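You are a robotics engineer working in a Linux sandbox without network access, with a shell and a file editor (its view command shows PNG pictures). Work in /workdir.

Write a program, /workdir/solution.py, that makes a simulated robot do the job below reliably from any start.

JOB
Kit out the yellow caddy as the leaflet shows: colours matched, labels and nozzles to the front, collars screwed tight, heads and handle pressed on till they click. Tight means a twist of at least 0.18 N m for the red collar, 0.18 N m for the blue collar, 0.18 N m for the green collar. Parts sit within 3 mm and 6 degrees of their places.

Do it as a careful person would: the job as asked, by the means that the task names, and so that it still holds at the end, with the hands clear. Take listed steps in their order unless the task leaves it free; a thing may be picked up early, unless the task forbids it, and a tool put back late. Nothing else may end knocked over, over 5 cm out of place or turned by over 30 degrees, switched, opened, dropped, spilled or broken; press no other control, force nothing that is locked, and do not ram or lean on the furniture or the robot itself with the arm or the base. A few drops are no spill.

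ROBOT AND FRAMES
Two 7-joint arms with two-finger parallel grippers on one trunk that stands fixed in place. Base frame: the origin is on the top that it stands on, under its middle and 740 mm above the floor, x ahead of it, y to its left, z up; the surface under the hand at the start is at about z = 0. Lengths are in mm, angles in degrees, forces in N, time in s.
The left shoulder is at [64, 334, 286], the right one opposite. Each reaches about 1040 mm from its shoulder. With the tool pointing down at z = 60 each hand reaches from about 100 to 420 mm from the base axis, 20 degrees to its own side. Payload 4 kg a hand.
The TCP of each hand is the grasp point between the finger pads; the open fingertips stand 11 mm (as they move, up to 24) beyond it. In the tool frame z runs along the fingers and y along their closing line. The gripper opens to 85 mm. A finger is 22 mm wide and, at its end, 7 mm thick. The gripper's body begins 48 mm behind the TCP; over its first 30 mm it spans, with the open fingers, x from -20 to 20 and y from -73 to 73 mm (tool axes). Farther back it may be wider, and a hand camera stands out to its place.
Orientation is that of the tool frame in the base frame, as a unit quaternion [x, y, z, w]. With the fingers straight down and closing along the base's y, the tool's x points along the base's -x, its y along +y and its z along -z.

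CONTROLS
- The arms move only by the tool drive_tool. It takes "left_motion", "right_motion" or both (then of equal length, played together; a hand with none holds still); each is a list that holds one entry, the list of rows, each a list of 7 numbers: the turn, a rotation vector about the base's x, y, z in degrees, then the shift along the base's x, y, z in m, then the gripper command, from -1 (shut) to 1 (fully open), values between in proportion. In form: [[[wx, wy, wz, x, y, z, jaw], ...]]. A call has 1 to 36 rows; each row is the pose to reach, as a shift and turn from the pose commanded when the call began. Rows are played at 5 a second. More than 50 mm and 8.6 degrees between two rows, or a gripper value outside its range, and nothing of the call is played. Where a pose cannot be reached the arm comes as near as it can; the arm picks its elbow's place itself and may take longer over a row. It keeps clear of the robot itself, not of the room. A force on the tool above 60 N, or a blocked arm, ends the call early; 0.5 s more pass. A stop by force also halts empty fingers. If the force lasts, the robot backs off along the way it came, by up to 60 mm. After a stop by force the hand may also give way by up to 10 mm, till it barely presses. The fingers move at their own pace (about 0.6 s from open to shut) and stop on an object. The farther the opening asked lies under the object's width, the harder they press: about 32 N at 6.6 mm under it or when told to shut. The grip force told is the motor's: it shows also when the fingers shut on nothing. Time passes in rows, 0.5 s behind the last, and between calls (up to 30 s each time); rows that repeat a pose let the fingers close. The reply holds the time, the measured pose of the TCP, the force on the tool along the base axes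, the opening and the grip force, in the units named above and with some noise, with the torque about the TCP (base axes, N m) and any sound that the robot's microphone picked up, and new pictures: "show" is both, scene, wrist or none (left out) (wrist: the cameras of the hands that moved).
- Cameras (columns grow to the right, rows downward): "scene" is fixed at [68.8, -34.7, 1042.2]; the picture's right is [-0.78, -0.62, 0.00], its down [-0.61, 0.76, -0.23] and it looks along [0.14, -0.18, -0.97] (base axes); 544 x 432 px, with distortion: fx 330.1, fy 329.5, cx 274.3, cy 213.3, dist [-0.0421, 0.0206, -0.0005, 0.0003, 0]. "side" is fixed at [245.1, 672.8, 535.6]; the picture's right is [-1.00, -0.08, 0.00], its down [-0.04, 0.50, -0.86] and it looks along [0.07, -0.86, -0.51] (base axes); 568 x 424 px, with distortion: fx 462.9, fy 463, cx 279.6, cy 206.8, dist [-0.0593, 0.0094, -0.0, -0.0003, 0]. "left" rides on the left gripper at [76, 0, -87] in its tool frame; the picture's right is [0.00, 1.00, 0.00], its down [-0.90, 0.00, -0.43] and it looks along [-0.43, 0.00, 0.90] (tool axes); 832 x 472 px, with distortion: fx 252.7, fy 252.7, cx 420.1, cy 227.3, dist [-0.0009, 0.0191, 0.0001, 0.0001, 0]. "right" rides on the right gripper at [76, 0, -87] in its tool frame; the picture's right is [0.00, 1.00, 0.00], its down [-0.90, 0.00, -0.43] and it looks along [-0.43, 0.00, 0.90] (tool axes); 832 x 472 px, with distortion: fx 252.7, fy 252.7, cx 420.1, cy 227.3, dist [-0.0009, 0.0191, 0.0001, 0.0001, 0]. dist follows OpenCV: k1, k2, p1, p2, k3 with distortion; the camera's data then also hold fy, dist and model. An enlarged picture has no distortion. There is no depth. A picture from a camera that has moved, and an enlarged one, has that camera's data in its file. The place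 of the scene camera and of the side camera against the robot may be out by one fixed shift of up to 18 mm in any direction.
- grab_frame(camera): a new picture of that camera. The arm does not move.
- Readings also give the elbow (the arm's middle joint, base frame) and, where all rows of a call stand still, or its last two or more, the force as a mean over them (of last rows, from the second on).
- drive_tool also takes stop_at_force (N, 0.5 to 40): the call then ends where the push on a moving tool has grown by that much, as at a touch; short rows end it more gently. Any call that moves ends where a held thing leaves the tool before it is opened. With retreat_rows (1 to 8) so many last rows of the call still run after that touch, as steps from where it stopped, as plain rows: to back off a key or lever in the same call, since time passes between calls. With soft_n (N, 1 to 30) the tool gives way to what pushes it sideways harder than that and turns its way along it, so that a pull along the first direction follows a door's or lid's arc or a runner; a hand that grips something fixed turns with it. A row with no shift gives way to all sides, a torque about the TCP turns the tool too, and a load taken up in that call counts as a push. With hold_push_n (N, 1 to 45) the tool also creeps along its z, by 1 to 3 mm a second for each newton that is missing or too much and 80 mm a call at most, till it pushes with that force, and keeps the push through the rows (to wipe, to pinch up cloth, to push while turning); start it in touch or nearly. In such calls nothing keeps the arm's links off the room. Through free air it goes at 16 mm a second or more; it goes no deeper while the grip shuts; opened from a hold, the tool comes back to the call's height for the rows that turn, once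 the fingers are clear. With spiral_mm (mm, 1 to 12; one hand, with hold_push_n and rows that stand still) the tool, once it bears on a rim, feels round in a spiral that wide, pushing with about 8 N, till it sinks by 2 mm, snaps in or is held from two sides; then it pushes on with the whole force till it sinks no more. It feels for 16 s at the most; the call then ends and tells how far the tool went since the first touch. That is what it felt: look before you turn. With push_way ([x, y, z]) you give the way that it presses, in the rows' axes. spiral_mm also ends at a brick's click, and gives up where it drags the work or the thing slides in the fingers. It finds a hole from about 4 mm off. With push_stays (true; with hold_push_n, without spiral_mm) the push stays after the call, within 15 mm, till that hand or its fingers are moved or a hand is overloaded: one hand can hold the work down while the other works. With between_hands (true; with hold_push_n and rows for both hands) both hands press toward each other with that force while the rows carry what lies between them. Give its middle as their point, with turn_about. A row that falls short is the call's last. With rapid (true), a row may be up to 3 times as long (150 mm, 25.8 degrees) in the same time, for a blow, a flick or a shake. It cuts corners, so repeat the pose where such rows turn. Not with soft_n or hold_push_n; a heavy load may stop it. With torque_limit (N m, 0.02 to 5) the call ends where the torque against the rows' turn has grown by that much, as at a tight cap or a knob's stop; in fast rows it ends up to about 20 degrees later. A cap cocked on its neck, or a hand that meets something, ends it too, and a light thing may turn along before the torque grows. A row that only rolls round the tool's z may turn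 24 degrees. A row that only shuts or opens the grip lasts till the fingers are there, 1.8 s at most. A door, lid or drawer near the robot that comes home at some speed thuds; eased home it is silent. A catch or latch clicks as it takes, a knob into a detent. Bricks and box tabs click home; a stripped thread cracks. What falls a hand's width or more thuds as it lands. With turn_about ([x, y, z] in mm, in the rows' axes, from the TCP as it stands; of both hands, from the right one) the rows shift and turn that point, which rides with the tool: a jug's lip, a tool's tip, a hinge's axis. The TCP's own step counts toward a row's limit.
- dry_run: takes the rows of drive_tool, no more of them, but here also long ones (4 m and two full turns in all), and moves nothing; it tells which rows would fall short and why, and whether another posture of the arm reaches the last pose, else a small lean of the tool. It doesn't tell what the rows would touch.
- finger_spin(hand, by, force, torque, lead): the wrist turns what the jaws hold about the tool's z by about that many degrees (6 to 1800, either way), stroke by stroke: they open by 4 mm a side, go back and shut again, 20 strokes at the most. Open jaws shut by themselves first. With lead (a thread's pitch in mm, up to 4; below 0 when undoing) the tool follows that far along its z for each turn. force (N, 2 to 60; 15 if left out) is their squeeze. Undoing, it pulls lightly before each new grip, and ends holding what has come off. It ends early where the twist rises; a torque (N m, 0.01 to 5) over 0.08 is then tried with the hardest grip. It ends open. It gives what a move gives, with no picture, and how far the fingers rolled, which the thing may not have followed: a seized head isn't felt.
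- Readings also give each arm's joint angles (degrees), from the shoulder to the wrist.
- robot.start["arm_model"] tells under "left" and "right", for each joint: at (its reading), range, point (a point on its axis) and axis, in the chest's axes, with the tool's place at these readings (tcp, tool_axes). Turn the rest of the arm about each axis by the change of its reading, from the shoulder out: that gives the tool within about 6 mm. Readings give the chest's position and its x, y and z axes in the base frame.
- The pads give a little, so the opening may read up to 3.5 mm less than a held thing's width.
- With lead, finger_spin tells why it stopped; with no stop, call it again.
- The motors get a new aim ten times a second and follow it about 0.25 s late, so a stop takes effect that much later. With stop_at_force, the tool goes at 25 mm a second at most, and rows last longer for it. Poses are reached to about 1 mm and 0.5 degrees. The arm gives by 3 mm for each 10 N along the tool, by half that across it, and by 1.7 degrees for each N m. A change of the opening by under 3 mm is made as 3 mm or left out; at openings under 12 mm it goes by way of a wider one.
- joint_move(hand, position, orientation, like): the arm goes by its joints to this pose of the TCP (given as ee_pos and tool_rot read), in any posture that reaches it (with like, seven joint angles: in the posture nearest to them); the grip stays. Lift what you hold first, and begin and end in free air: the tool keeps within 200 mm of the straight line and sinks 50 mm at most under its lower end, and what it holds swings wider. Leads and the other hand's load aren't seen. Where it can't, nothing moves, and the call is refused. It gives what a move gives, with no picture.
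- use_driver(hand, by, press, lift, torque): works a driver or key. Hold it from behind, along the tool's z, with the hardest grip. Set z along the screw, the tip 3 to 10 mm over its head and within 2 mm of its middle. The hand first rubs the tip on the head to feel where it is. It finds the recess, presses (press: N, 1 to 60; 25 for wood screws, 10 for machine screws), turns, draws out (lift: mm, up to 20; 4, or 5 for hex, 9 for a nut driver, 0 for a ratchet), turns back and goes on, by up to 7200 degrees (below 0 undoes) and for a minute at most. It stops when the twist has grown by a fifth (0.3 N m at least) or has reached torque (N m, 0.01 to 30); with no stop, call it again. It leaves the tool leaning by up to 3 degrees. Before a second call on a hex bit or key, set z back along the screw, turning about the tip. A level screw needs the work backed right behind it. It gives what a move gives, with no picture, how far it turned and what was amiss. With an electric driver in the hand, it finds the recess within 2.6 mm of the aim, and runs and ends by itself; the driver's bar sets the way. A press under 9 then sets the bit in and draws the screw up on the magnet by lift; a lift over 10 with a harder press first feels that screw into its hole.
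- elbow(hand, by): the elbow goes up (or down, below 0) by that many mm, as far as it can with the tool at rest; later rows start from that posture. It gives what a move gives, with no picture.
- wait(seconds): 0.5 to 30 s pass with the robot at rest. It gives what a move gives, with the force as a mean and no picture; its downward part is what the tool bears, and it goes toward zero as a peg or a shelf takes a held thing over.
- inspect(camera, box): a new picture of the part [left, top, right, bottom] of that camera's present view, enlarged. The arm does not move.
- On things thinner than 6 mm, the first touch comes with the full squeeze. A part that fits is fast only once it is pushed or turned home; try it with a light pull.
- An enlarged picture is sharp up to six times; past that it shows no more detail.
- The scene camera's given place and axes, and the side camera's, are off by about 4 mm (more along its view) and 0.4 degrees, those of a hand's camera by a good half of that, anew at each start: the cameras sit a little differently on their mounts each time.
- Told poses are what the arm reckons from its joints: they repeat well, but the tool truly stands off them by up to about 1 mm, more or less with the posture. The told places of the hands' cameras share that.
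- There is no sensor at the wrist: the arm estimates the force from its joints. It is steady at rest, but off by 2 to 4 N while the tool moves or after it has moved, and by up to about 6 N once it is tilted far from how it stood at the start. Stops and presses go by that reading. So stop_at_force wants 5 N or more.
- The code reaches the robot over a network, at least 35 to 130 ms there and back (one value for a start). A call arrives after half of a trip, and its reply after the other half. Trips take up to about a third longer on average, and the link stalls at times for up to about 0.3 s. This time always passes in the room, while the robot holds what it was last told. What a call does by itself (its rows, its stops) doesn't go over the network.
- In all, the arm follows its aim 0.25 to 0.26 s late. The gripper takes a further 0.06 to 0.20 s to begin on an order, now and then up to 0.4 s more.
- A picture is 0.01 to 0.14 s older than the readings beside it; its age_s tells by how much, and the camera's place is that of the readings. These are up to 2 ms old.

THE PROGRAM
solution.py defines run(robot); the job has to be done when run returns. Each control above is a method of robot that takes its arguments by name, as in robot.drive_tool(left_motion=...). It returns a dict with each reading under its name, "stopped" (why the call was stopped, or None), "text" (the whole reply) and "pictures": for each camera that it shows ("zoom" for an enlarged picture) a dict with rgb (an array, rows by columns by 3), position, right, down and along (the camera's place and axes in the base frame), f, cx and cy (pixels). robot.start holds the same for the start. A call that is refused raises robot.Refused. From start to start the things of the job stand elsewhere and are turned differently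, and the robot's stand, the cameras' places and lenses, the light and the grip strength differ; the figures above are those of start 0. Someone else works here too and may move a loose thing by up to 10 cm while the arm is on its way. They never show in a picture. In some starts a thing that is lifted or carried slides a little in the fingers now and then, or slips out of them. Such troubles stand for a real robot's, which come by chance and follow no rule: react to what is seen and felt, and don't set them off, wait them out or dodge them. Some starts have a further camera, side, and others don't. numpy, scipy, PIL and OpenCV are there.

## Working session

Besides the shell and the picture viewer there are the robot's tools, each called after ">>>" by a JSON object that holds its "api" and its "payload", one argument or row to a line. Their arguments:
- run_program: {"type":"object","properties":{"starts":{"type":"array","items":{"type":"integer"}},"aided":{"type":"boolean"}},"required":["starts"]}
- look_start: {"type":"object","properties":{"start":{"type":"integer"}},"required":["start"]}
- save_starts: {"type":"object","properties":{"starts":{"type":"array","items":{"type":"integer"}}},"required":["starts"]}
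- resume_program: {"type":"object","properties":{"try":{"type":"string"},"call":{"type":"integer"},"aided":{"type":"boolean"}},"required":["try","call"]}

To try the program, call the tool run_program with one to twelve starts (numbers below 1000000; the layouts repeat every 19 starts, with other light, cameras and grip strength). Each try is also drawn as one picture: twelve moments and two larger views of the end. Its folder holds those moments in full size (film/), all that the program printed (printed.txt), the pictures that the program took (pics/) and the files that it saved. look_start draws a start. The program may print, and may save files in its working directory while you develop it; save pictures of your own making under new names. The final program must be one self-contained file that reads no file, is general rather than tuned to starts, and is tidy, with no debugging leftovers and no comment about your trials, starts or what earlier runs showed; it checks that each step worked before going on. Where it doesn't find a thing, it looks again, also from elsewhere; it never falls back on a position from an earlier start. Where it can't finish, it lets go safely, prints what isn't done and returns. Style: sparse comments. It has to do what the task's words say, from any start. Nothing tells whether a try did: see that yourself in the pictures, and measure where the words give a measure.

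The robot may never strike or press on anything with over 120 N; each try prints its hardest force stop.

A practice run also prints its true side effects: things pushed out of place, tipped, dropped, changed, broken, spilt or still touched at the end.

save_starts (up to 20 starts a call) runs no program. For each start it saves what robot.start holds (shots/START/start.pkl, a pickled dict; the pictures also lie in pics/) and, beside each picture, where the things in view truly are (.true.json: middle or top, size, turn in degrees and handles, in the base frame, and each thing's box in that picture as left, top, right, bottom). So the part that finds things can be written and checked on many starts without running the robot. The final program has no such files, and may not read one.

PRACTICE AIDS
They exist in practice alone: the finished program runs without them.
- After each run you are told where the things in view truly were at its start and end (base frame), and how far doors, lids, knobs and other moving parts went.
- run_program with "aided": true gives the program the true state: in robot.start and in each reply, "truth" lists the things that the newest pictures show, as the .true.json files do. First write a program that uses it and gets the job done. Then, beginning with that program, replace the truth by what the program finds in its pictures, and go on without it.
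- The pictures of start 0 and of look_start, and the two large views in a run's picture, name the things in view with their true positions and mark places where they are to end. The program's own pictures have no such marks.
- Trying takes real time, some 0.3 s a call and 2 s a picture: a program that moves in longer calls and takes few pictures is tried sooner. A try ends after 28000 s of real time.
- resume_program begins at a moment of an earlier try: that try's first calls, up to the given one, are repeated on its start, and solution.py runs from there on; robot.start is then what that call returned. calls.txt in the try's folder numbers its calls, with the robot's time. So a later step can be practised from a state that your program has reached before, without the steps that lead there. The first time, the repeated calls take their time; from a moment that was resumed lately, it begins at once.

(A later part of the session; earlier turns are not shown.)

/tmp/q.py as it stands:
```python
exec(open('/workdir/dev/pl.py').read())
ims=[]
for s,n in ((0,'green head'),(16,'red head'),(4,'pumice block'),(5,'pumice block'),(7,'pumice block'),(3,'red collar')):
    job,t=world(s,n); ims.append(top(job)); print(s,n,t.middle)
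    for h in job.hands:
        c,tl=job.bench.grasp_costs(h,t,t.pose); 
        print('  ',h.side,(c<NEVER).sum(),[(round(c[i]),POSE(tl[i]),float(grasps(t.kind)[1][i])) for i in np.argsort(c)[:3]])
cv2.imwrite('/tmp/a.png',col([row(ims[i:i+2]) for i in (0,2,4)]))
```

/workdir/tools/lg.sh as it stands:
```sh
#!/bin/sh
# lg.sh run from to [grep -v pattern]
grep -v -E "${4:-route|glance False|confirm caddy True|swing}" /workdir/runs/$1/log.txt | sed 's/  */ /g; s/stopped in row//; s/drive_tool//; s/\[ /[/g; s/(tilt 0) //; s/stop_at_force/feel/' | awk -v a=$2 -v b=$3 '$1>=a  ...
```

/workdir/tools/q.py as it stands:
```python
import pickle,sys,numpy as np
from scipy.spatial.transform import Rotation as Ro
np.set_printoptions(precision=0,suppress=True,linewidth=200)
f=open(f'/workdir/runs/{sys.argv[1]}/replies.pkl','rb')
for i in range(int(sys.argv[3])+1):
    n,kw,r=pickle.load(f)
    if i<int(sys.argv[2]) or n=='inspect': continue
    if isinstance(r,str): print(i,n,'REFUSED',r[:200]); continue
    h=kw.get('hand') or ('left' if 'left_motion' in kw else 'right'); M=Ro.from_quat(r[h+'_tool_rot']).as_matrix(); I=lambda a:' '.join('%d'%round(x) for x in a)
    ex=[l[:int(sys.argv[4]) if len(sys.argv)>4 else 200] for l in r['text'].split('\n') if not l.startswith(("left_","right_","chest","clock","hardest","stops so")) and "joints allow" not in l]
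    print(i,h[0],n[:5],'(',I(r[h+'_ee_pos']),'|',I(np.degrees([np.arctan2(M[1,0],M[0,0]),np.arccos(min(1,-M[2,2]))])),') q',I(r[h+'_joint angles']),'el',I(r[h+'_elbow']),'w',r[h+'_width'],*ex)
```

```bash
cd /workdir; X="route|glance False|confirm caddy True|elbow"; tools/lg.sh 015_start38 180 181 zzz| cut -c1-330; python3 tools/q.py 015_start38 180 181 1;  tools/lg.sh 015_start38 372 374 zzz| cut -c1-200; python3 tools/q.py 015_start38 373 374 1; tools/lg.sh 015_start38 440 471 "$X"| cut -c1-150;  tools/lg.sh 015_start38 510 522 "$X"| cut -c1-300; python3 tools/q.py 015_start38 513 520 1
```

```text
181 .  {} left [169.4, -364.7, 282.8] F [0.1, 0.3, -0.2] w 85.3 ['left hand out of reach, approached as far as the arm can: row 12 (row 12: the arm would meet the other arm; short by 14.0 mm and 0.0 d
181 !! Setback: the left hand fell short
181 transfer red collar right (197 -443 35|-163 22) w 36/44 c 37 cpu 4
181 route left (340 420 420|-0 10) cost 925 z [282.8 420. ] q3 -10
180 l drive ( 253 21 351 | 8 9 ) q 39 9 -13 90 -6 83 -60 el 112 295 702 w 85.3
181 l drive ( 169 -365 283 | 17 9 ) q 77 62 -10 10 3 102 -98 el 148 -29 487 w 85.3 l
373 elbow {'hand': 'right', 'by': 64.62598262130564} -135.0 None
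374 REFUSED joint_move it found no way there; nothing moved
374 !! Setback: it found no way there; nothing moved
374 route right (434 -236 48|-120 60) cost 24 z [480. 88.3] q3 -135
373 r elbow ( 380 -166 480 | 32 0 ) q -123 -11 -135 65 -8 107 16 el 92 -250 698 w 75.7
374 joint_move REFUSED it found no way there; nothing moved
444 check_hold green head at [241. -148.8 221.5] yaw -89 lean 1.8 ERR [-0. 1.2 0.5] 2.3 (tilt 3) sup 0.76 [0.6 -0.1 0.3 0.9 0.9 -0.7]
445 confirm caddy False at [287. -55.8 27.6] yaw -88 lean 0.0 ERR [-2. 0.2 -1.4] -0.3 sup 0.23
445 confirm green collar True at [252.4 -149.7 145.9] yaw -88 lean 0.2 ERR [-0.6 -0.7 -0.1] -0.0 sup 0.82
448 .  {'feel': 7} right [242.1, -142.8, 216.7] F [-1.8, 0.7, 0.3] w 74.4 [' 4 (right hand): FORCE']
451 check_hold green head at [242.3 -149.8 222.7] yaw -89 lean 0.5 ERR [-0.7 2.2 0.7] 2.5 (tilt 3) sup 0.76 [0.1 -0. -0. 0.1 0.2 0.1]
452 confirm caddy False at [287. -55.8 27.6] yaw -88 lean 0.0 ERR [-2. 0.2 -1.4] -0.3 sup 0.25
452 confirm green collar True at [252.6 -149.7 145.9] yaw -88 lean 0.2 ERR [-0.4 -0.7 -0.1] -0.0 sup 0.83
454 .  {'feel': 7} right [242.6, -142.9, 216.6] F [0.6, 0.9, 1.6] w 74.4 [' 4 (right hand): FORCE']
455 .  {'hold_push_n': 8, 'spiral_mm': 4} right [242.3, -141.8, 216.6] F [-0.5, -1.7, 8.8] w 74.4 ['the right tool went since the first touch: [-0.1, 
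456 .  {'feel': 7} right [242.1, -142.1, 216.6] F [-1.2, 1.1, 0.1] w 74.4 [' 2 (right hand): FORCE']
460 check_hold green head at [241.7 -149.5 222. ] yaw -89 lean 0.3 ERR [-0.3 2.5 0. ] 2.5 (tilt 3) sup 0.76 [0. 0. -0.1 0.1 0. 0. ]
461 confirm caddy False at [287. -55.8 27.6] yaw -88 lean 0.0 ERR [-2. 0.2 -1.4] -0.3 sup 0.15
461 confirm green collar True at [252.4 -149.5 145.9] yaw -88 lean 0.2 ERR [-0.6 -0.5 -0.1] -0.0 sup 0.82
464 .  {'feel': 7} right [241.9, -142.5, 216.6] F [-1.5, 0.0, 0.4] w 74.4 [' 4 (right hand): FORCE']
465 .  {'hold_push_n': 8, 'spiral_mm': 4} right [241.8, -142.4, 216.4] F [0.4, 0.5, 8.1] w 74.4 ['the right tool went since the first touch: [-0.1, 0.
466 .  {'feel': 7} right [242.0, -142.3, 216.5] F [-0.8, 0.6, -1.1] w 74.4 [' 2 (right hand): FORCE']
468 !! Setback: the green head does not go in
470 .  {} right [159.3, 132.0, 181.0] F [0.7, -0.6, -0.8] w 5.7 ['heard: thud', ' 8 (right hand): the held thing left the tool; the commanded pose is 
470 !! Setback: the right hand fell short ( 8 (right hand): the held thing left the tool; the commanded pose is now the measured one)
471 .  {'feel': 7} right [159.5, 132.3, 25.2] F [0.5, -0.5, 1.4] w 0.0 [' 33 (right hand): FORCE']
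471 !! Setback: the green head slipped out
511 install ======== green head done=False cpu 5
511 transfer green head right (432 -239 17|-120 60) w 71.5/85.0 c 43
514 .  {} right [460.8, -190.3, 269.8] F [-0.7, 1.3, -1.7] w 85.3 ['right hand out of reach, approached as far as the arm can: row 14 (row 14: joint 6 at its end (1 is at the shoulder); short by 4.0 m
515 !! Setback: the right hand fell short
515 transfer green head right (432 -239 17|-120 60) w 71.5/85.0 c 43
516 .  {} right [460.3, -190.5, 270.6] F [0.8, 0.9, -1.6] w 85.3 ['right hand out of reach, approached as far as the arm can: row 1 (row 1: joint 6 at its end (1 is at the shoulder); short by 5.0 mm a
517 .  {} right [460.7, -190.4, 271.4] F [0.1, 0.1, -1.5] w 85.3 ['right hand out of reach, approached as far as the arm can: row 1 (row 1: joint 6 at its end (1 is at the shoulder); short by 4.0 mm a
518 !! Setback: there is no way for the right hand
518 transfer green head right (434 -257 25|-30 0) w 42.5/58.5 c 40 stop (423 -275 12|-120 90)
519 .  {} right [460.6, -190.5, 274.1] F [-0.1, 0.2, -0.8] w 85.3 ['right hand out of reach, approached as far as the arm can: row 1 (row 1: joint 6 at its end (1 is at the shoulder); short by 20.0 mm
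520 !! Setback: the right hand fell short
520 transfer green head right (434 -257 25|-30 0) w 42.5/58.5 c 40 stop (423 -275 12|-120 90)
521 .  {} right [460.6, -190.3, 277.7] F [-1.2, 0.4, -1.2] w 85.3 ['right hand out of reach, approached as far as the arm can: row 1 (row 1: joint 6 at its end (1 is at the shoulder); short by 20.0 mm
522 !! Setback: the right hand fell short
513 r elbow ( 439 -227 197 | -18 22 ) q -147 -31 -163 91 6 75 -37 el 234 -194 645 w 85.3
514 r drive ( 461 -190 270 | -101 56 ) q -130 -60 -128 52 1 118 -112 el 282 -36 490 w 85.3 r
515 r elbow ( 460 -190 269 | -101 56 ) q -132 -58 -136 53 5 118 -116 el 287 -49 502 w 85.3 r
516 r drive ( 460 -190 271 | -102 56 ) q -131 -58 -135 53 5 117 -116 el 285 -48 503 w 85.3 r
517 r drive ( 461 -190 271 | -103 56 ) q -131 -59 -135 53 5 118 -117 el 285 -46 501 w 85.3 r
519 r drive ( 461 -190 274 | -103 56 ) q -131 -58 -135 53 6 118 -116 el 283 -46 503 w 85.3 r
520 r elbow ( 461 -190 275 | -103 56 ) q -131 -58 -135 53 6 117 -116 el 282 -46 504 w 85.3 r
```

```bash
cd /workdir && X="route|glance False|confirm caddy True|elbow"; python3 tools/q.py 015_start38 455 455 600 | cut -c80-; tools/lg.sh 015_start53 312 352 "$X"| cut -c1-160;  tools/lg.sh 015_start53 386 390 "elbow"| cut -c1-200; python3 tools/q.py 015_start53 388 388 300;  tools/lg.sh 015_start43 0 245 "$X"| grep -E "blue collar|glance"| cut -c1-160 | head -5
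```

```text
w 74.4 the right tool went since the first touch: [-0.1, 0.8, 0.0]
312 confirm red head True at [306.1 -427.4 46. ] yaw -93 lean 3.7 ERR [1.1 -0.4 0. ] -0.5 (tilt 3) sup 0.85
315 .  {'feel': 12} right [313.3, -427.7, 72.5] F [-0.3, -1.2, 0.5] w 40.4 []
316 take red head w 24.0 q [2.6 22.8 33. 141. -41.9 21.3 63.9]
320 check_hold red head at [237.7 40.7 228.2] yaw -91 lean 25.7 ERR [-6.3 0.7 6.2] -0.0 (tilt 1) sup 0.72 [-0. -0. -1.1 0.3 -25.7 -0. ]
321 confirm red collar True at [253.7 40.6 145. ] yaw -91 lean 0.2 ERR [-1.3 -0.4 -1. ] -0.0 sup 0.88
323 check_hold red head at [243.1 40.3 222.1] yaw -91 lean 0.2 ERR [-7.9 0.3 3.1] -0.1 (tilt 25) sup 0.68 [0. -0. -0. 0.1 0. -0. ]
324 confirm red collar False at [253.6 40.1 145. ] yaw -91 lean 0.2 ERR [-1.4 -0.9 -1. ] -0.0 sup 0.00
327 .  {'feel': 7} right [249.2, 39.9, 220.3] F [-0.3, -0.4, 0.7] w 24.0 [' 4 (right hand): FORCE']
329 check_hold red head at [243.3 40.2 221.8] yaw -91 lean 0.1 ERR [-8.7 0.2 3.8] -0.1 (tilt 25) sup 0.68 [0. -0. -0. 0. 0. -0.]
330 confirm red collar False at [253.6 40.1 145. ] yaw -91 lean 0.2 ERR [-1.4 -0.9 -1. ] -0.0 sup 0.00
333 .  {'feel': 7} right [247.9, 39.9, 220.1] F [0.5, -1.3, 1.5] w 24.0 [' 4 (right hand): FORCE']
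334 .  {'hold_push_n': 8, 'spiral_mm': 4} right [247.7, 40.7, 220.0] F [-0.9, -2.0, 8.3] w 24.0 ['the right tool went since the first touch: [-0.2, 0.3, 0.0]']
335 .  {'feel': 7} right [247.7, 41.1, 219.9] F [-0.5, -1.7, -0.2] w 24.0 [' 2 (right hand): FORCE']
337 check_hold red head at [242.6 40.6 222.4] yaw -91 lean 0.1 ERR [-8.4 0.6 3.4] -0.3 (tilt 25) sup 0.68 [0. -0. 0. 0. 0. 0.]
338 confirm red collar False at [253.5 40.2 145. ] yaw -91 lean 0.2 ERR [-1.5 -0.8 -1. ] -0.0 sup 0.00
341 .  {'feel': 7} right [247.8, 40.1, 220.3] F [-0.2, 0.9, 1.3] w 24.0 [' 4 (right hand): FORCE']
342 .  {'hold_push_n': 8, 'spiral_mm': 4} right [247.7, 41.3, 220.1] F [-0.5, -2.0, 8.5] w 24.0 ['the right tool went since the first touch: [-0.2, 0.7, 0.0]']
343 .  {'feel': 7} right [247.6, 40.9, 220.0] F [-0.1, -0.9, 1.3] w 24.0 [' 3 (right hand): FORCE']
344 !! Setback: the red head does not go in
346 .  {} right [309.8, -428.4, 227.4] F [1.2, -0.8, 1.1] w 24.0 ['right hand out of reach, approached as far as the arm can: row 8 (row 8: joint 4 at its end (
347 !! Setback: the right hand fell short
348 .  {'feel': 7} right [310.9, -429.2, 209.7] F [1.0, -1.5, -0.9] w 24.0 ['right hand out of reach, approached as far as the arm can: row 5 (row 5: joint 4 at
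349 .  {} right [310.9, -429.1, 209.6] F [1.3, -1.5, -0.7] w 36.0 ['heard: thud']
351 transfer blue head right (307 -255 26|-77 16) w 71.5/85.0 c 31 stop (346 245 12|120 90)
387 .  {} left [278.2, -294.2, 383.3] F [-0.5, 1.2, -0.1] w 85.2 ['left hand out of reach, approached as far as the arm can: row 8 (row 8: the arm would meet the other arm; short by 11.0 mm and 1.0 de
388 !! Setback: the left hand fell short
388 transfer blue head left (372 219 17|120 60) w 71.5/85.0 c 43
388 route left (402 167 280|120 60) cost 31488 z [423.1 280. ] q3 -86
388 route left (380 165 480|54 0) cost 447 z [423.1 480. ] q3 -86
389 .  {} left [278.3, -293.7, 383.1] F [-0.1, 1.2, 0.3] w 85.2 ['left hand out of reach, approached as far as the arm can: row 1 (row 1: the arm would meet the other arm; short by 20.0 mm and 0.0 deg
390 !! Setback: the left hand fell short
390 transfer red head left (280 -466 48|62 28) w 71.5/85.0 c 31
390 route left (266 -436 280|62 28) cost 10503 z [423.2 280. ] q3 -86
390 route left (380 165 480|54 0) cost 847 z [423.2 480. ] q3 -86
388 l elbow ( 278 -294 383 | 52 23 ) q 46 52 -86 50 69 92 -153 el 295 103 551 w 85.2 left hand out of reach, approached as far as the arm can: row 1
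36 spot blue collar True at [244.2 -207. 18.6] yaw -0 lean 0.0 ERR [0.2 0. -0.4] -0.0 sup 0.76
228 transfer blue collar left (244 -207 33|-147 0) w 36/52 c 0 cpu 4
233 confirm blue collar True at [244. -206.4 18.6] yaw 3 lean 0.0 ERR [0. 0.6 -0.4] -0.0 sup 0.85
238 transfer blue collar right (246 -206 33|18 8) w 36/52 c 0 cpu 4
245 spot blue collar True at [265.3 -169.8 10.6] yaw -0 lean 0.0 ERR [-1.7 0.2 -8.4] 0.0 sup 0.92
```

```bash
cd /workdir && export OMP_NUM_THREADS=1 OPENBLAS_NUM_THREADS=1; tools/lg.sh 015_start53 366 387 "confirm"| cut -c1-130; python3 tools/q.py 015_start53 366 387 1 | cut -c1-90 | tail -12; sed -n '/^def neighbours/,/^def calibrate/p' src/35_find.py
```

```text
368 elbow {'hand': 'right', 'by': 23.70734883804346} -164.5 None
370 elbow {'hand': 'right', 'by': 27.32937726510596} -168.0 None
371 check_hold blue head at [360.3 240.2 39.4] yaw 102 lean 89.6 ERR [-0.7 1.2 0.4] -17.4 (tilt 89) sup 0.79 [0.2 0.3 0.4 0.1 -0.3
374 .  {'feel': 7} right [368.0, 227.6, 19.6] F [-0.3, -0.5, 0.0] w 74.0 [' 4 (right hand): FORCE']
377 elbow {'hand': 'right', 'by': 29.72441513738943} -166.1 None
377 install ======== blue head done=False cpu 3
377 transfer red head right (306 -429 207|86 3) w 71.5/85.0 c 31
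377 route right (302 -429 280|86 3) cost 20 z [169.5 280. ] q3 -166
379 elbow {'hand': 'right', 'by': 19.97327388151143} -148.4 None
384 spot red head True at [287. -472.3 29. ] yaw -111 lean 27.1 ERR [-6. -2.3 15. ] 173.9 (tilt 93) sup 0.50
384 glance True sup 0.69
384 transfer red head left (280 -466 48|62 28) w 71.5/85.0 c 31
384 route right (370 -330 420|-0 10) cost 22 z [280.5 420. ] q3 -120
385 route left (266 -436 280|62 28) cost 65 z [419.6 280. ] q3 13
387 .  {} left [278.2, -294.2, 383.3] F [-0.5, 1.2, -0.1] w 85.2 ['left hand out of reach, approached as far as the arm can: row 8
372 r drive ( 367 226 28 | 119 0 ) q -115 -60 -166 60 -15 61 69 el 200 9 492 w 74.0
373 r drive ( 368 226 28 | 119 0 ) q -114 -60 -164 61 -16 60 70 el 193 12 493 w 74.0
374 r drive ( 368 228 20 | 119 1 ) q -112 -62 -157 60 -24 61 74 el 181 23 481 w 74.0 s
375 r drive ( 368 227 20 | 119 0 ) q -111 -62 -156 60 -24 62 74 el 179 24 480 w 85.2
376 r drive ( 368 226 90 | 119 0 ) q -108 -58 -148 58 -28 70 76 el 158 16 506 w 85.2
377 r elbow ( 368 226 90 | 119 0 ) q -116 -56 -166 58 -13 67 68 el 194 -8 522 w 85.2
378 r drive ( 338 -69 235 | 104 1 ) q -105 -18 -135 104 -14 62 79 el 79 -198 685 w 85.2
379 r elbow ( 338 -69 235 | 104 1 ) q -115 -16 -148 104 -9 61 74 el 93 -218 690 w 85.2
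380 r drive ( 302 -428 280 | 87 3 ) q -137 11 -120 117 9 66 100 el -4 -369 700 w 85.2
385 r drive ( 370 -330 419 | 0 10 ) q -139 -11 -124 78 -7 104 14 el 117 -261 697 w 85.2
386 l drive ( 299 -53 347 | 35 14 ) q 36 11 -21 89 -2 68 -91 el 128 287 699 w 85.2
387 l drive ( 278 -294 383 | 52 22 ) q 46 52 -86 49 69 92 -152 el 294 102 551 w 85.2 l
def neighbours(thing):
    """Poses round a match, in case it has settled on the wrong edges."""
    frame = upright(*apply(thing.pose, thing.kind.tinted[:, :3].mean(0)), heading(thing.pose[:, 1]))
    steps = [shift(*10 * turn(EZ, a)[:2, 0]) for a in range(0, 360, 90)] + [turn(EZ, a) for a in (22, -22, 180)]
    return [thing.moved(frame @ step @ inverse(frame) @ thing.pose) for step in steps]


def first(pairs, count):
    return sorted(pairs, key=lambda pair: -pair[0])[:count]


def best_match(thing, guesses, views, screens):
    """Fits each guess as it rests, and the best ones also tilted. Gives the support and the thing."""
    def tried(guess, play, widths, count=12):
        hull = apply(guess.pose, guess.kind.hull)
        shown = [(view.shows(hull).mean() * view.scale(guess.middle), view) for view in views]
        shown = [view for size, view in first(shown, count) if size > 0]
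        match = fitted(guess, shown, screens, play, widths=widths)
        return support(match, shown, screens, known=False) * (0.87 if play is FREE else 1), match

    rough = first([tried(thing.moved(pose), SLIDING, (4, 1.5), 5) for pose in guesses], 3)
    if rough and 0.15 < rough[0][0] < CLEAR:
        rough += [tried(near, SLIDING, (4, 1.5), 5) for near in neighbours(rough[0][1])]
    rough = [match for score, match in first(rough, 3) if score > 0.7 * first(rough, 1)[0][0]]
    fine = [tried(match, *how) for match in rough for how in ((SLIDING, (2, 1, 0.6)), (FREE, (5, 3, 2, 1, 0.6)))]
    return first([(0.0, thing), *fine], 1)[0]


def search(thing, views, others, low, high):
    votes = Votes(views, thing.colour, others, low, high)
    guesses = [guess for rest in thing.kind.rests for floor in ((0, RACK_TOP) if thing.kind.grips else (0,))
               for guess in votes.guesses(thing.kind, shift(z=floor) @ rest, 3)]
    return best_match(thing, [pose for _, pose in first(guesses, 20)], views, others)


def calibrate(cameras, things):
```

```bash
cd /workdir && ls && wc -l src/*.py && cat build.sh && cat src/00_head.py src/20_arm.py
```

```text
build.sh
dev
pics
runs
shots
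solution.py
src
start0
tools
  108 src/00_head.py
   92 src/10_mesh.py
  211 src/15_parts.py
   45 src/20_arm.py
  131 src/30_view.py
  212 src/35_find.py
   95 src/40_hand.py
  266 src/45_plan.py
  208 src/50_look.py
  275 src/55_job.py
 1643 total
#!/bin/sh
# build.sh [dev]
cd /workdir; cat src/*.py > solution.py
[ -n "$1" ] && cat dev/log.py >> solution.py
[ -n "$2" ] && cat $2 >> solution.py
python3 -c "exec(open('solution.py').read())" && wc -l solution.py
"""Kits out the cleaning caddy: bottles, dip tubes, collars, heads, brush, pumice block, handle.

Lengths are in mm and angles in degrees. A pose is a 4 x 4 matrix in the base frame.
"""
import copy
import functools
import itertools

import cv2
import numpy as np
from scipy import ndimage
from scipy.spatial import ConvexHull
from scipy.spatial.transform import Rotation

EX, EY, EZ = np.eye(3)
COLOURS = ("red", "blue", "green")
NEVER = 1e4


class Trouble(Exception):
    """A step did not work."""


# ---------------------------------------------------------------- poses

def wrap(angle, period=360.0):
    return (angle + period / 2) % period - period / 2


def unit(v):
    return v / np.maximum(np.linalg.norm(v, axis=-1, keepdims=True), 1e-9)


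def shift(x=0.0, y=0.0, z=0.0):
    pose = np.eye(4)
    pose[:3, 3] = x, y, z
    return pose


def turn(axis, angle=1.0):
    pose = np.eye(4)
    pose[:3, :3] = cv2.Rodrigues(np.radians(np.asarray(axis, float) * angle))[0]
    return pose


def inverse(pose):
    return np.linalg.inv(pose)


def apply(pose, points):
    return np.asarray(points, float) @ pose[:3, :3].T + pose[:3, 3]


def apply_each(poses, points):
    return points @ poses[:, :3, :3].transpose(0, 2, 1) + poses[:, None, :3, 3]


def nudged(pose, step):
    """Shifts by step[:3] and turns about the pose's own origin by step[3:], in outer axes."""
    out = pose.copy()
    out[:3, :3] = turn(step[3:])[:3, :3] @ pose[:3, :3]
    out[:3, 3] += step[:3]
    return out


def difference(a, b):
    """The step that nudges a into b."""
    spin = Rotation.from_matrix(b[:3, :3] @ a[:3, :3].T).as_rotvec(degrees=True)
    return np.r_[b[:3, 3] - a[:3, 3], spin]


def gap(a, b):
    step = difference(a, b)
    return np.linalg.norm(step[:3]), np.linalg.norm(step[3:])


def heading(v):
    return np.degrees(np.arctan2(v[1], v[0]))


def lean(v):
    return np.degrees(np.arccos(np.clip(v[..., 2], -1, 1)))


def upright(x, y, z=0.0, yaw=0.0):
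    return shift(x, y, z) @ turn(EZ, yaw)


def pointing_down(x, y, z, yaw, tilt=0.0):
    """A tool pose with its camera toward yaw; tilt swings the fingers toward the camera's side."""
    return upright(x, y, z, yaw) @ turn(EX, 180) @ turn(EY, tilt)


def tipping(pose):
    """A tool pose's turn away from pointing down, as a rotation vector, and its yaw without that turn."""
    tip = unit(np.cross(pose[:3, 2], EZ)) * lean(-pose[:3, 2])
    return tip, heading((turn(-tip) @ pose)[:, 0])


def along(poses, pace):
    """Even steps of pace at most from the first pose through the others."""
    marks = np.cumsum([0, *(max(np.divide(gap(a, b), (pace, 7.5))) for a, b in zip(poses, poses[1:]))])
    places = np.interp(np.linspace(0, marks[-1], int(marks[-1]) + 2)[1:-1], marks, range(len(poses)))
    return [*(nudged(poses[int(p)], p % 1 * difference(poses[int(p)], poses[int(p) + 1])) for p in places), poses[-1]]


def line(start, goal, pace):
    return along([start, goal], pace)


# ---------------------------------------------------------------- kinematics

class Linkage:
    """One arm's joints, taken from the robot's own model."""

    def __init__(self, model, chest):
        back, points, axes = chest, [], []
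        for point, axis, angle in zip(np.array(model["point"]), np.array(model["axis"]), model["at"]):
            points.append(apply(back, point))
            axes.append(back[:3, :3] @ axis)
            back = back @ shift(*point) @ turn(axis, -angle) @ shift(*-point)
        tool = shift(*model["tcp"])
        tool[:3, :3] = Rotation.from_matrix(np.transpose(model["tool_axes"])).as_matrix()
        self.points, self.axes, self.tool = np.array(points), unit(np.array(axes)), back @ tool
        self.low, self.high = np.transpose(model["range"])
        self.signs = np.sign(self.axes.sum(1))
        self.shoulder = np.r_[points[0][:2], points[1][2]]
        self.lengths = np.diff([points[1][2], points[3][2], points[5][2], self.tool[2, 3]])

    def joints(self, poses):
        """The joint angles that reach these poses with the elbow up."""
        upper, fore, hand = self.lengths
        wrist = poses[:, :3, 3] - hand * poses[:, :3, 2] - self.shoulder
        span = np.linalg.norm(wrist, axis=1)
        bend = np.arccos(np.clip((span ** 2 - upper ** 2 - fore ** 2) / (2 * upper * fore), -1, 1))
        swing = np.arctan2(wrist[:, 1], wrist[:, 0])
        bow = np.arccos(wrist[:, 2] / span) - np.arctan2(fore * np.sin(bend), upper + fore * np.cos(bend))
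        forearm = Rotation.from_euler("ZY", np.c_[swing, bow + bend]).inv().as_matrix()
        rest = forearm @ poses[:, :3, :3] @ self.tool[:3, :3].T
        side = np.where(rest[:, 0, 2] < 0, -1, 1)
        angles = (swing, bow, 0 * bow, bend, np.arctan2(side * rest[:, 1, 2], side * rest[:, 0, 2]),
                  side * np.arccos(np.clip(rest[:, 2, 2], -1, 1)), np.arctan2(side * rest[:, 2, 1], -side * rest[:, 2, 0]))
        return np.degrees(np.transpose(angles)) * self.signs

    def elbows(self, joints):
        swing, bow = np.radians(joints * self.signs)[:, :2].T
        return self.shoulder + self.lengths[0] * np.c_[np.sin(bow) * np.cos(swing), np.sin(bow) * np.sin(swing), np.cos(bow)]

    def strain(self, joints):
        """A cost that grows toward the joints' limits and as the upper arm leans back."""
        spare = np.minimum(joints - self.low - [40, 98, 0, 12, 0, 3, -6], self.high - joints - [40, 5, 0, 1.5, 0, 2, -6])
        cost = 20 * (ramp(spare, np.array([30, 10, 1, 8, 1, 6, 30]), 0) ** 2).sum(-1) + (joints[..., 4] / 25) ** 2
        return cost + NEVER * (spare.min(-1) < 0)
```

```bash
cd /workdir && cat src/15_parts.py src/40_hand.py
```

```text
# ---------------------------------------------------------------- the parts

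PITCH, FRONT_ROW, BACK_ROW, FLOOR = 92.0, -38.0, 42.0, 12.0
RACK_PITCH, RACK_TOP = 64.0, 8.0


def pocket(x, y, hx, hy, r, top, n=3):
    rings = [ring(hx - inset, hy - inset, max(r - inset, 0.5), z, n)
             for inset, z in ((0, 8), (0, top), (3.5, top - 1.3), (3.5, FLOOR))]
    return capped(rings)[1:] + [x, y, 0]


class Kind:
    """What is known of a sort of part.

    solids: rounded boxes (x, y, z0, z1, half x, half y, corner radius) that stand for it in clearance checks.
    tinted, plain: tell the points of its surface that bear its colour, and those that don't.
    grips: (point, closing axis, width, depths of the fingertips past the point, cost).
    rests: the ways in which it can stand or lie, as turns of its frame.
    turns: the number of turns about its z that leave it looking the same.
    stands: whether it stays upright without a holder.
    contrast, purity: how well its edges and its colour show, as shares of the usual.
    """

    def __init__(self, mesh, solids, tinted=None, plain=None, grips=(), rests=(), turns=1, stands=True,
                 contrast=1.0, purity=1.0):
        self.mesh, self.solids, self.grips, self.turns = mesh, np.array(solids, float), grips, turns
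        self.contrast, self.purity = contrast, purity
        self.round, self.steady = turns > 4, slice(0, 1) if stands else slice(1, 3)
        self.rests = [shift(z=-apply(r, mesh.corners)[:, 2].min()) @ r for r in (np.eye(4), *rests)]
        count = 4000
        face = np.searchsorted(np.cumsum(mesh.areas), (np.arange(count) + 0.5) / count * mesh.areas.sum())
        u, v = (np.arange(count)[:, None] * [0.7548777, 0.5698403] % 1).T[:, :, None]
        a, b, c, d = mesh.quads[face].transpose(1, 0, 2)
        points, normals = (1 - v) * (a + u * (b - a)) + v * (d + u * (c - d)), mesh.normals[face]

        def patch(chosen):
            spots = np.c_[points, normals][chosen]
            return spots[np.linspace(0, len(spots) - 1, 200).astype(int)]

        self.tinted = patch(tinted(points, normals) if tinted else slice(None))
        self.plain = patch(plain(points, normals)) if plain else np.empty((0, 6))
        pool, hull = np.vstack([mesh.corners, points]), [mesh.middle]
        far = np.full(len(pool), np.inf)
        for _ in range(50):
            far = np.minimum(far, np.linalg.norm(pool - hull[-1], axis=1))
            hull.append(pool[far.argmax()])
        self.hull = np.array(hull)


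CADDY = Kind(
    Mesh(block(135, 75, 0, 8, 2, 2),
         *[pocket(k * PITCH, FRONT_ROW, 31.4, 31.4, 5.5, 41.1) for k in (-1, 0, 1)],
         pocket(-PITCH, BACK_ROW, 24.6, 24.6, 24.6, 44, 6),
         pocket(0, BACK_ROW, 14.8, 10.8, 3, 55),
         pocket(PITCH, BACK_ROW, 32.3, 17.8, 3, 44)),
    [(0, 0, 0, 8, 135, 75, 0), (0, FRONT_ROW, 0, 44, 124, 32, 7), (-PITCH, BACK_ROW, 0, 46, 25, 25, 25),
     (0, BACK_ROW, 0, 57, 15, 11, 4), (PITCH, BACK_ROW, 0, 46, 33, 18, 5)],
    lambda p, n: n[:, 2] > -0.5)

RACK = Kind(
    Mesh(block(94.8, 129.8, 0, RACK_TOP, 1.5, 2),
         *[lathe((13.3, RACK_TOP), (13.3, 137.5), (10.5, 137.5)) + [k * RACK_PITCH, 45, 0] for k in (-1, 0, 1)]),
    [(0, 0, -8, RACK_TOP, 95, 130, 0), (30, 108, 0, 45, 15, 11, 2),
     *[(k * RACK_PITCH, 45, 0, 137.5, 13.4, 13.4, 13.4) for k in (-1, 0, 1)],
     *[(k * RACK_PITCH, -20, 0, top, r, r, r) for k in (-1, 0, 1) for top, r in ((35, 10), (55, 6))]],
    lambda p, n: p[:, 2] > RACK_TOP - 1, purity=0.7)
RACK.plain = np.array([(*point, 0, *EZ) for t in np.linspace(-1, 1, 32)
                       for point in ((-103, 130 * t), (103, 130 * t), (95 * t, -138), (95 * t, 138))])

BOTTLE = Kind(
    Mesh(capped([*[ring(27.1, 27.1, 9.1, z) for z in (2.3, 89, 97, 99.5)],
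                 *lathe((14, 124), (13, 140), (11.3, 140), (11.3, 90))]), lines=(89, 97)),
    [(0, 0, 0, 103, 27, 27, 8), (0, 0, 0, 113, 20, 20, 12), (0, 0, 0, 140, 14, 14, 14)],
    lambda p, n: (np.abs(p[:, 2] - 93) < 4) & (np.abs(p[:, :2]).max(1) > 20),
    lambda p, n: (np.abs(p[:, 2] - 67) > 37) & (np.hypot(p[:, 0], p[:, 1]) > 12),
    [((0, 0, 100), EX, 54, (24, 17), 0), ((0, 0, 100), EY, 54, (24, 17), 0),
     *[((0, 0, 133), turn(EZ, a)[:3, 0], 27.5, (10, 6), 60) for a in range(0, 180, 30)]],
    [turn(EX, 90)], 4, purity=0.55)
BOTTLE.rests[0] = np.eye(4)
LABEL = np.array([(x, -27, z, *-EY) for x in range(-14, 15, 2) for z in range(73, 85, 2)], float)

TUBE = Kind(
    Mesh(capped(lathe((3, -127.5), (3, -32), (9.4, -22), (9.4, 0), (13, 0), (13, 2.3), (6, 2.3), (6, 28), (4.5, 30), n=4)),
         lines=(30,)),
    [(0, 0, -128, 0, 3, 3, 3), (0, 0, -26, 0, 10, 10, 10), (0, 0, 0, 3, 13, 13, 13), (0, 0, 0, 30, 6, 6, 6)],
    None, None, [((0, 0, 18), EX, 12, (13, 9, 5), 0)], [turn(EX, 85.5)], 24, False, 0.9, 0.8)
TUBE.rests[0] = shift(z=137.5 - RACK_TOP)

COLLAR = Kind(
    Mesh(lathe((7.2, 21.1), (14.5, 19), (14.5, 0), (17.6, 0), (17.6, 21.2), (7.2, 21.2))),
    [(0, 0, 0, 21, 18, 18, 18)],
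    lambda p, n: (np.hypot(p[:, 0], p[:, 1]) > 15) | (np.abs(n[:, 2]) > 0.5), None,
    [((0, 0, 11), EX, 36, (9, 6.5, 4), 0)], [turn(EX, 180), turn(EX, 90)], 24)

HEAD = Kind(
    Mesh(slab([(19, 15), (26, 21), (17, 36.6), (0, 41.4), (-35.5, 37.8), (-35.5, 23), (-11, 15)], 11.9),
         lathe((7, 8), (7, 0), (10.5, 0), (10.5, 15), n=4),
         slab([(-46.1, 23.7), (-46.1, 37.4), (-35.6, 37.4), (-35.6, 23.7)], 7.6),
         slab([(-23.3, 18), (-26.2, -0.4), (-33, 1.8), (-33.3, 21.7)], 5.5),
         slab([(-26.2, -0.4), (-41.7, -18.6), (-44.1, -15.9), (-33, 1.8)], 5.5)),
    [(0, -4, 14, 42, 12, 31, 1), (0, 0, 0, 14, 10.4, 10.4, 10.4), (0, -40, 23, 38, 8, 6.5, 1),
     (0, -29, 0, 20, 5.5, 5, 1), (0, -37, -19, 0, 5.5, 7, 1)],
    lambda p, n: (p[:, 1] > -35.55) & ((p[:, 1] > -20) | (p[:, 2] > 22)),
    lambda p, n: (p[:, 1] < -38) | ((p[:, 1] < -20) & (p[:, 2] < 8)),
    [((0, -1, 28), EX, 24, (15, 10), 0), ((0, -10, 26), EY, 71.5, (9, 5, 1), 30), ((0, 0, 21), EZ, 42.5, (9, 5), 40)],
    [turn(EY, 90), turn(EY, -90), turn(EX, 174.3)], 1, False)
HEAD.rests[0] = shift(z=35.3 - RACK_TOP) @ turn(EX, 3.7)

BRUSH = Kind(
    Mesh(capped(lathe((18, 0), (18, 23.4), (18.9, 23.5), (18.9, 31), (7.2, 40), (9.7, 110), (6, 118), n=5))),
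    [(0, 0, 0, 34, 19, 19, 19), (0, 0, 0, 118, 9.3, 9.3, 9.3)],
    lambda p, n: p[:, 2] > 23, None, [((0, 0, 100), EX, 18.3, (18, 7), 0)], [turn(EX, 90), turn(EX, 96.4)], 24)

PUMICE = Kind(
    Mesh(capped([ring(27.5 - e, 12.8 - e, 4.3 - e, z, 2) for e, z in ((1.6, 0), (0, 2.5), (0, 72.4), (1.6, 75))])),
    [(0, 0, 0, 75, 27.5, 13, 3)],
    None, None, [((0, 0, 60), EX, 55, (18, 8, 4), 0), ((0, 0, 60), EY, 26, (18,), 0)],
    [turn(EX, 90), turn(EY, 90)], 2)

HANDLE = Kind(
    Mesh(block(10, 6.5, 0, 212.8, 1, 1),
         capped([ring(9.7 - e, 11 - e, 7 - e, x, 3) for x, e in ((-49.2, 3), (-45.6, 0), (45.6, 0), (49.2, 3))]
                )[..., [2, 0, 1]] + [0, 0, 223.4]),
    [(0, 0, 0, 215, 11, 7, 1), (0, 0, 212, 234, 50, 10, 3)],
    None, None, [((0, 0, 223), EY, 20, (17,), 0), ((0, 0, 160), EX, 22, (5, 2), 40)], [turn(EX, 89)], 2, False)

HOLDERS = {kind: [(k * RACK_PITCH, y) for k in (-1, 0, 1)] for kind, y in ((TUBE, 45), (HEAD, -20), (COLLAR, -102))}
HOLDERS[HANDLE] = [(30, 108)]


class Thing:
    """One part. seat is its place in the caddy's frame, base the part that takes it, pose None where unknown."""

    def __init__(self, name, kind, colour, pose=None, seat=None, base=None):
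        self.name, self.kind, self.colour, self.pose = name, kind, colour, pose
        self.seat, self.base = seat, base
        self.aboard = self.done = False
        self.fast = kind not in (COLLAR, HEAD, HANDLE)
        self.last_seen, self.label_seen, self.tried = None, None, []

    def lose(self, near=None):
        self.last_seen = self.middle if near is None else near
        self.pose, self.aboard, self.done = None, False, False

    def moved(self, pose):
        return Thing(self.name, self.kind, self.colour, pose)

    @property
    def middle(self):
        return apply(self.pose, self.kind.mesh.middle)

    def hides(self, eye, points):
        rays, middle = points - eye, self.middle - eye
        part = np.clip(rays @ middle / np.einsum("ij,ij->i", rays, rays), 0, 1)
        hidden = np.linalg.norm(part[:, None] * rays - middle, axis=1) < self.kind.mesh.radius
        if hidden.any():
            back = inverse(self.pose)
            hidden[hidden] = self.kind.mesh.hides(apply(back, eye), apply(back, points[hidden]))
        return hidden


# ---------------------------------------------------------------- the gripper

LENS = shift(76, 0, -87) @ turn(EY, -25.5) @ turn(EZ, 90)
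WIDEST = 85.0


def fingertip(width):
    """How far the fingertips stand beyond the TCP."""
    return np.sqrt(57.15 ** 2 - (width / 2 - 5) ** 2) - 32.2


def knuckles(width):
    """The (y, z) ends of a finger's inner and outer link."""
    half, tip = width / 2, fingertip(width)
    return np.array([[(12.7, -76), (half + 7.8, tip - 44)], [(55 + width / 11, -63 - width / 3.5), (half + 25, tip - 50)]])


def finger_pads(width):
    tip = fingertip(width)
    outline = [(-11, tip - 37.5), (11, tip - 37.5), (11, tip - 3), (8, tip), (-8, tip), (-11, tip - 3)]
    return [apply(turn(EZ, 90), slab(outline, 3.3)) + [0, side * (width / 2 + 3.3), 0] for side in (-1, 1)]


def gripper_outline(width):
    """Corner points of convex pieces that cover the gripper as its own camera sees it."""
    half, tip = width / 2, fingertip(width)
    square = np.array([(-1, -1), (-1, 1), (1, 1), (1, -1)])
    sections = [(9, [(half + 7, tip - 5), (half + 14.5, tip - 5), (half + 14.5, tip - 44), (half + 7, tip - 44)]),
                (14, [(half + 5, tip - 36), (half + 16, tip - 36), (half + 30, tip - 46), (half + 5, tip - 60)]),
                (15, [(0, -47), (24, -47), (44, -80), (0, -110)])]
    sections += [(x, (link[:, None] + 6 * square).reshape(-1, 2)) for x, link in zip((20, 16), knuckles(width))]
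    return [np.array([(x, side * y, z) for y, z in outline for x in (-hx, hx)])
            for hx, outline in sections for side in (-1, 1)] + [p.reshape(-1, 3) for p in finger_pads(width)]


def gripper_balls(width):
    """Balls (x, y, z, radius) that fill the gripper and the wrist; the first 24 are the pads."""
    half, tip = width / 2, fingertip(width)
    finger = [(x, half + 3.8, tip - z, 3.8) for x in (-7.2, 0, 7.2) for z in (3.8, 13, 23, 33)]
    finger += [(x, half + 9, tip - z, 5) for x in (-3.5, 3.5) for z in (11, 22, 33)]
    inner, outer = knuckles(width)
    finger += [(x, *(inner[0] + t * (inner[1] - inner[0])), 7) for x in (-12, 0, 12) for t in (0.5, 0.75, 1)]
    finger += [(x, *(outer[0] + t * (outer[1] - outer[0])), 8) for x in (-7, 7) for t in (0, 0.33, 0.67, 1)]
    finger += [(0, 9, -61, 14), (0, 24, -80, 20), (56, 30, -153, 22), (-45, 7, -93, 16), (-45, 7, -109, 16)]
    balls = [(x, side * y, z, r) for x, y, z, r in finger for side in (-1, 1)]
    balls += [(82, 0, -99, 22), (54, 0, -114, 10), (56, 0, -153, 22)]
    return np.array(balls + [(0, 0, -z, 41) for z in (128, 165, 200, 235, 270)] + [(0, 0, -310, 55)])


# ---------------------------------------------------------------- the hands

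class Hand:
    def __init__(self, robot, side):
        self.robot, self.side = robot, side
        chest = shift(*robot.start["chest position"])
        self.linkage = Linkage(robot.start["arm_model"][side], chest)
        self.held = self.hold = None
        self.snags = []
        self.read(robot.start)
        self.jaw = min(self.width, WIDEST)
        self.picture = robot.start["pictures"].get(side) or robot.grab_frame(camera=side)["pictures"][side]
        self.lens = inverse(self.pose) @ camera_pose(self.picture)
        self.mount, self.cast = np.eye(4), colour_cast(self.picture["rgb"])
        self.home = pointing_down(370, self.linkage.shoulder[1], 420, 0, -10)

    def read(self, reply):
        self.pose = shift(*reply[f"{self.side}_ee_pos"])
        self.pose[:3, :3] = Rotation.from_quat(reply[f"{self.side}_tool_rot"]).as_matrix()
        self.width, self.joints, self.elbow = (np.array(reply[f"{self.side}_{name}"]) for name in ("width", "joint angles", "elbow"))
        if self.held and self.width < 5:
            thing, self.held = self.held, None
            thing.lose(self.pose[:3, 3])
            raise Trouble(f"the {thing.name} slipped out")
        if self.held:
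            self.held.pose = self.pose @ self.hold
        return reply

    def play(self, poses, start=None, **options):
        steps = [difference(self.pose if start is None else start, pose) for pose in poses]
        rows = [[*step[3:].tolist(), *(step[:3] / 1000).tolist(), float(2 * self.jaw / WIDEST - 1)] for step in steps]
        return self.read(self.robot.drive_tool(**{f"{self.side}_motion": [rows]}, **options))

    def follow(self, poses):
        """Goes through poses in free air, keeping the elbow up."""
        start = self.pose
        for part in np.array_split(np.array(poses), 1 + (len(poses) - 1) // 18):
            stopped, start = self.play(part, start)["stopped"], part[-1]
            if not stopped:
                self.raise_elbow()
            if stopped or max(gap(self.pose, start)) > 8:
                self.snags.append(self.pose)
                raise Trouble(f"the {self.side} hand fell short" + (f" ({stopped})" if stopped else ""))

    def raise_elbow(self):
        sag = self.linkage.elbows(self.linkage.joints(self.pose[None]))[0] - self.elbow
        if np.linalg.norm(sag) > 70:
            self.read(self.robot.elbow(hand=self.side, by=float(sag[2] + 10)))

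    def settle(self, goal, within=0.5):
        for _ in range(2):
            distance, angle = gap(self.pose, goal)
            if distance < within and angle < 0.6 * within:
                break
            self.play(line(self.pose, goal, 10))

    def feel(self, goal, force, pace=5.0):
        """Goes slowly toward goal. Tells whether it touched something."""
        return bool(self.play(line(self.pose, goal, max(pace, gap(self.pose, goal)[0] / 35)), stop_at_force=force)["stopped"])

    def push(self, force):
        """Presses down, then eases off. Tells whether something clicked."""
        replies = [self.play([self.pose] * rows, hold_push_n=newtons, push_way=[0, 0, -1]) for newtons, rows in ((force, 8), (4, 5))]
        return any(sound in reply["text"] for reply in replies for sound in ("snap", "click"))

    def swing(self, goal):
        self.read(self.robot.joint_move(
            hand=self.side, position=goal[:3, 3].tolist(), like=self.linkage.joints(goal[None])[0].tolist(),
            orientation=Rotation.from_matrix(goal[:3, :3]).as_quat().tolist()))

    def grip(self, width):
        self.jaw = min(width, WIDEST)
        if abs(self.jaw - self.width) > 2:
            self.play([self.pose])

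    def enlarge(self, left, top, width):
        height, full = self.picture["rgb"].shape[:2]
        size = np.round(np.array([full, height]) * np.clip(width / full, 1 / 6, 1))
        corner = np.clip(np.round([left, top]), 0, [full, height] - size)
        box = np.r_[corner, corner + size].astype(int).tolist()
        picture = self.robot.inspect(camera=self.side, box=box)["pictures"]["zoom"]
        return View(picture, camera_pose(picture) @ inverse(self.lens), self.width, self.mount, self.cast)

    def snap(self, point, radius):
        """A picture of what lies within radius of a point."""
        x, y, z = apply(inverse(self.pose @ self.lens), point)
        scale = self.picture["f"] / max(z, 50)
        return self.enlarge(self.picture["cx"] + scale * (x - 1.76 * radius), self.picture["cy"] + scale * (y - radius),
                            scale * 3.52 * radius)

    def panorama(self):
        full = self.picture["rgb"].shape[1]
        return [self.enlarge(left * full, top * full, 0.53 * full) for left, top in ((0, 0), (0.47, 0), (0.235, 0.24))]
```

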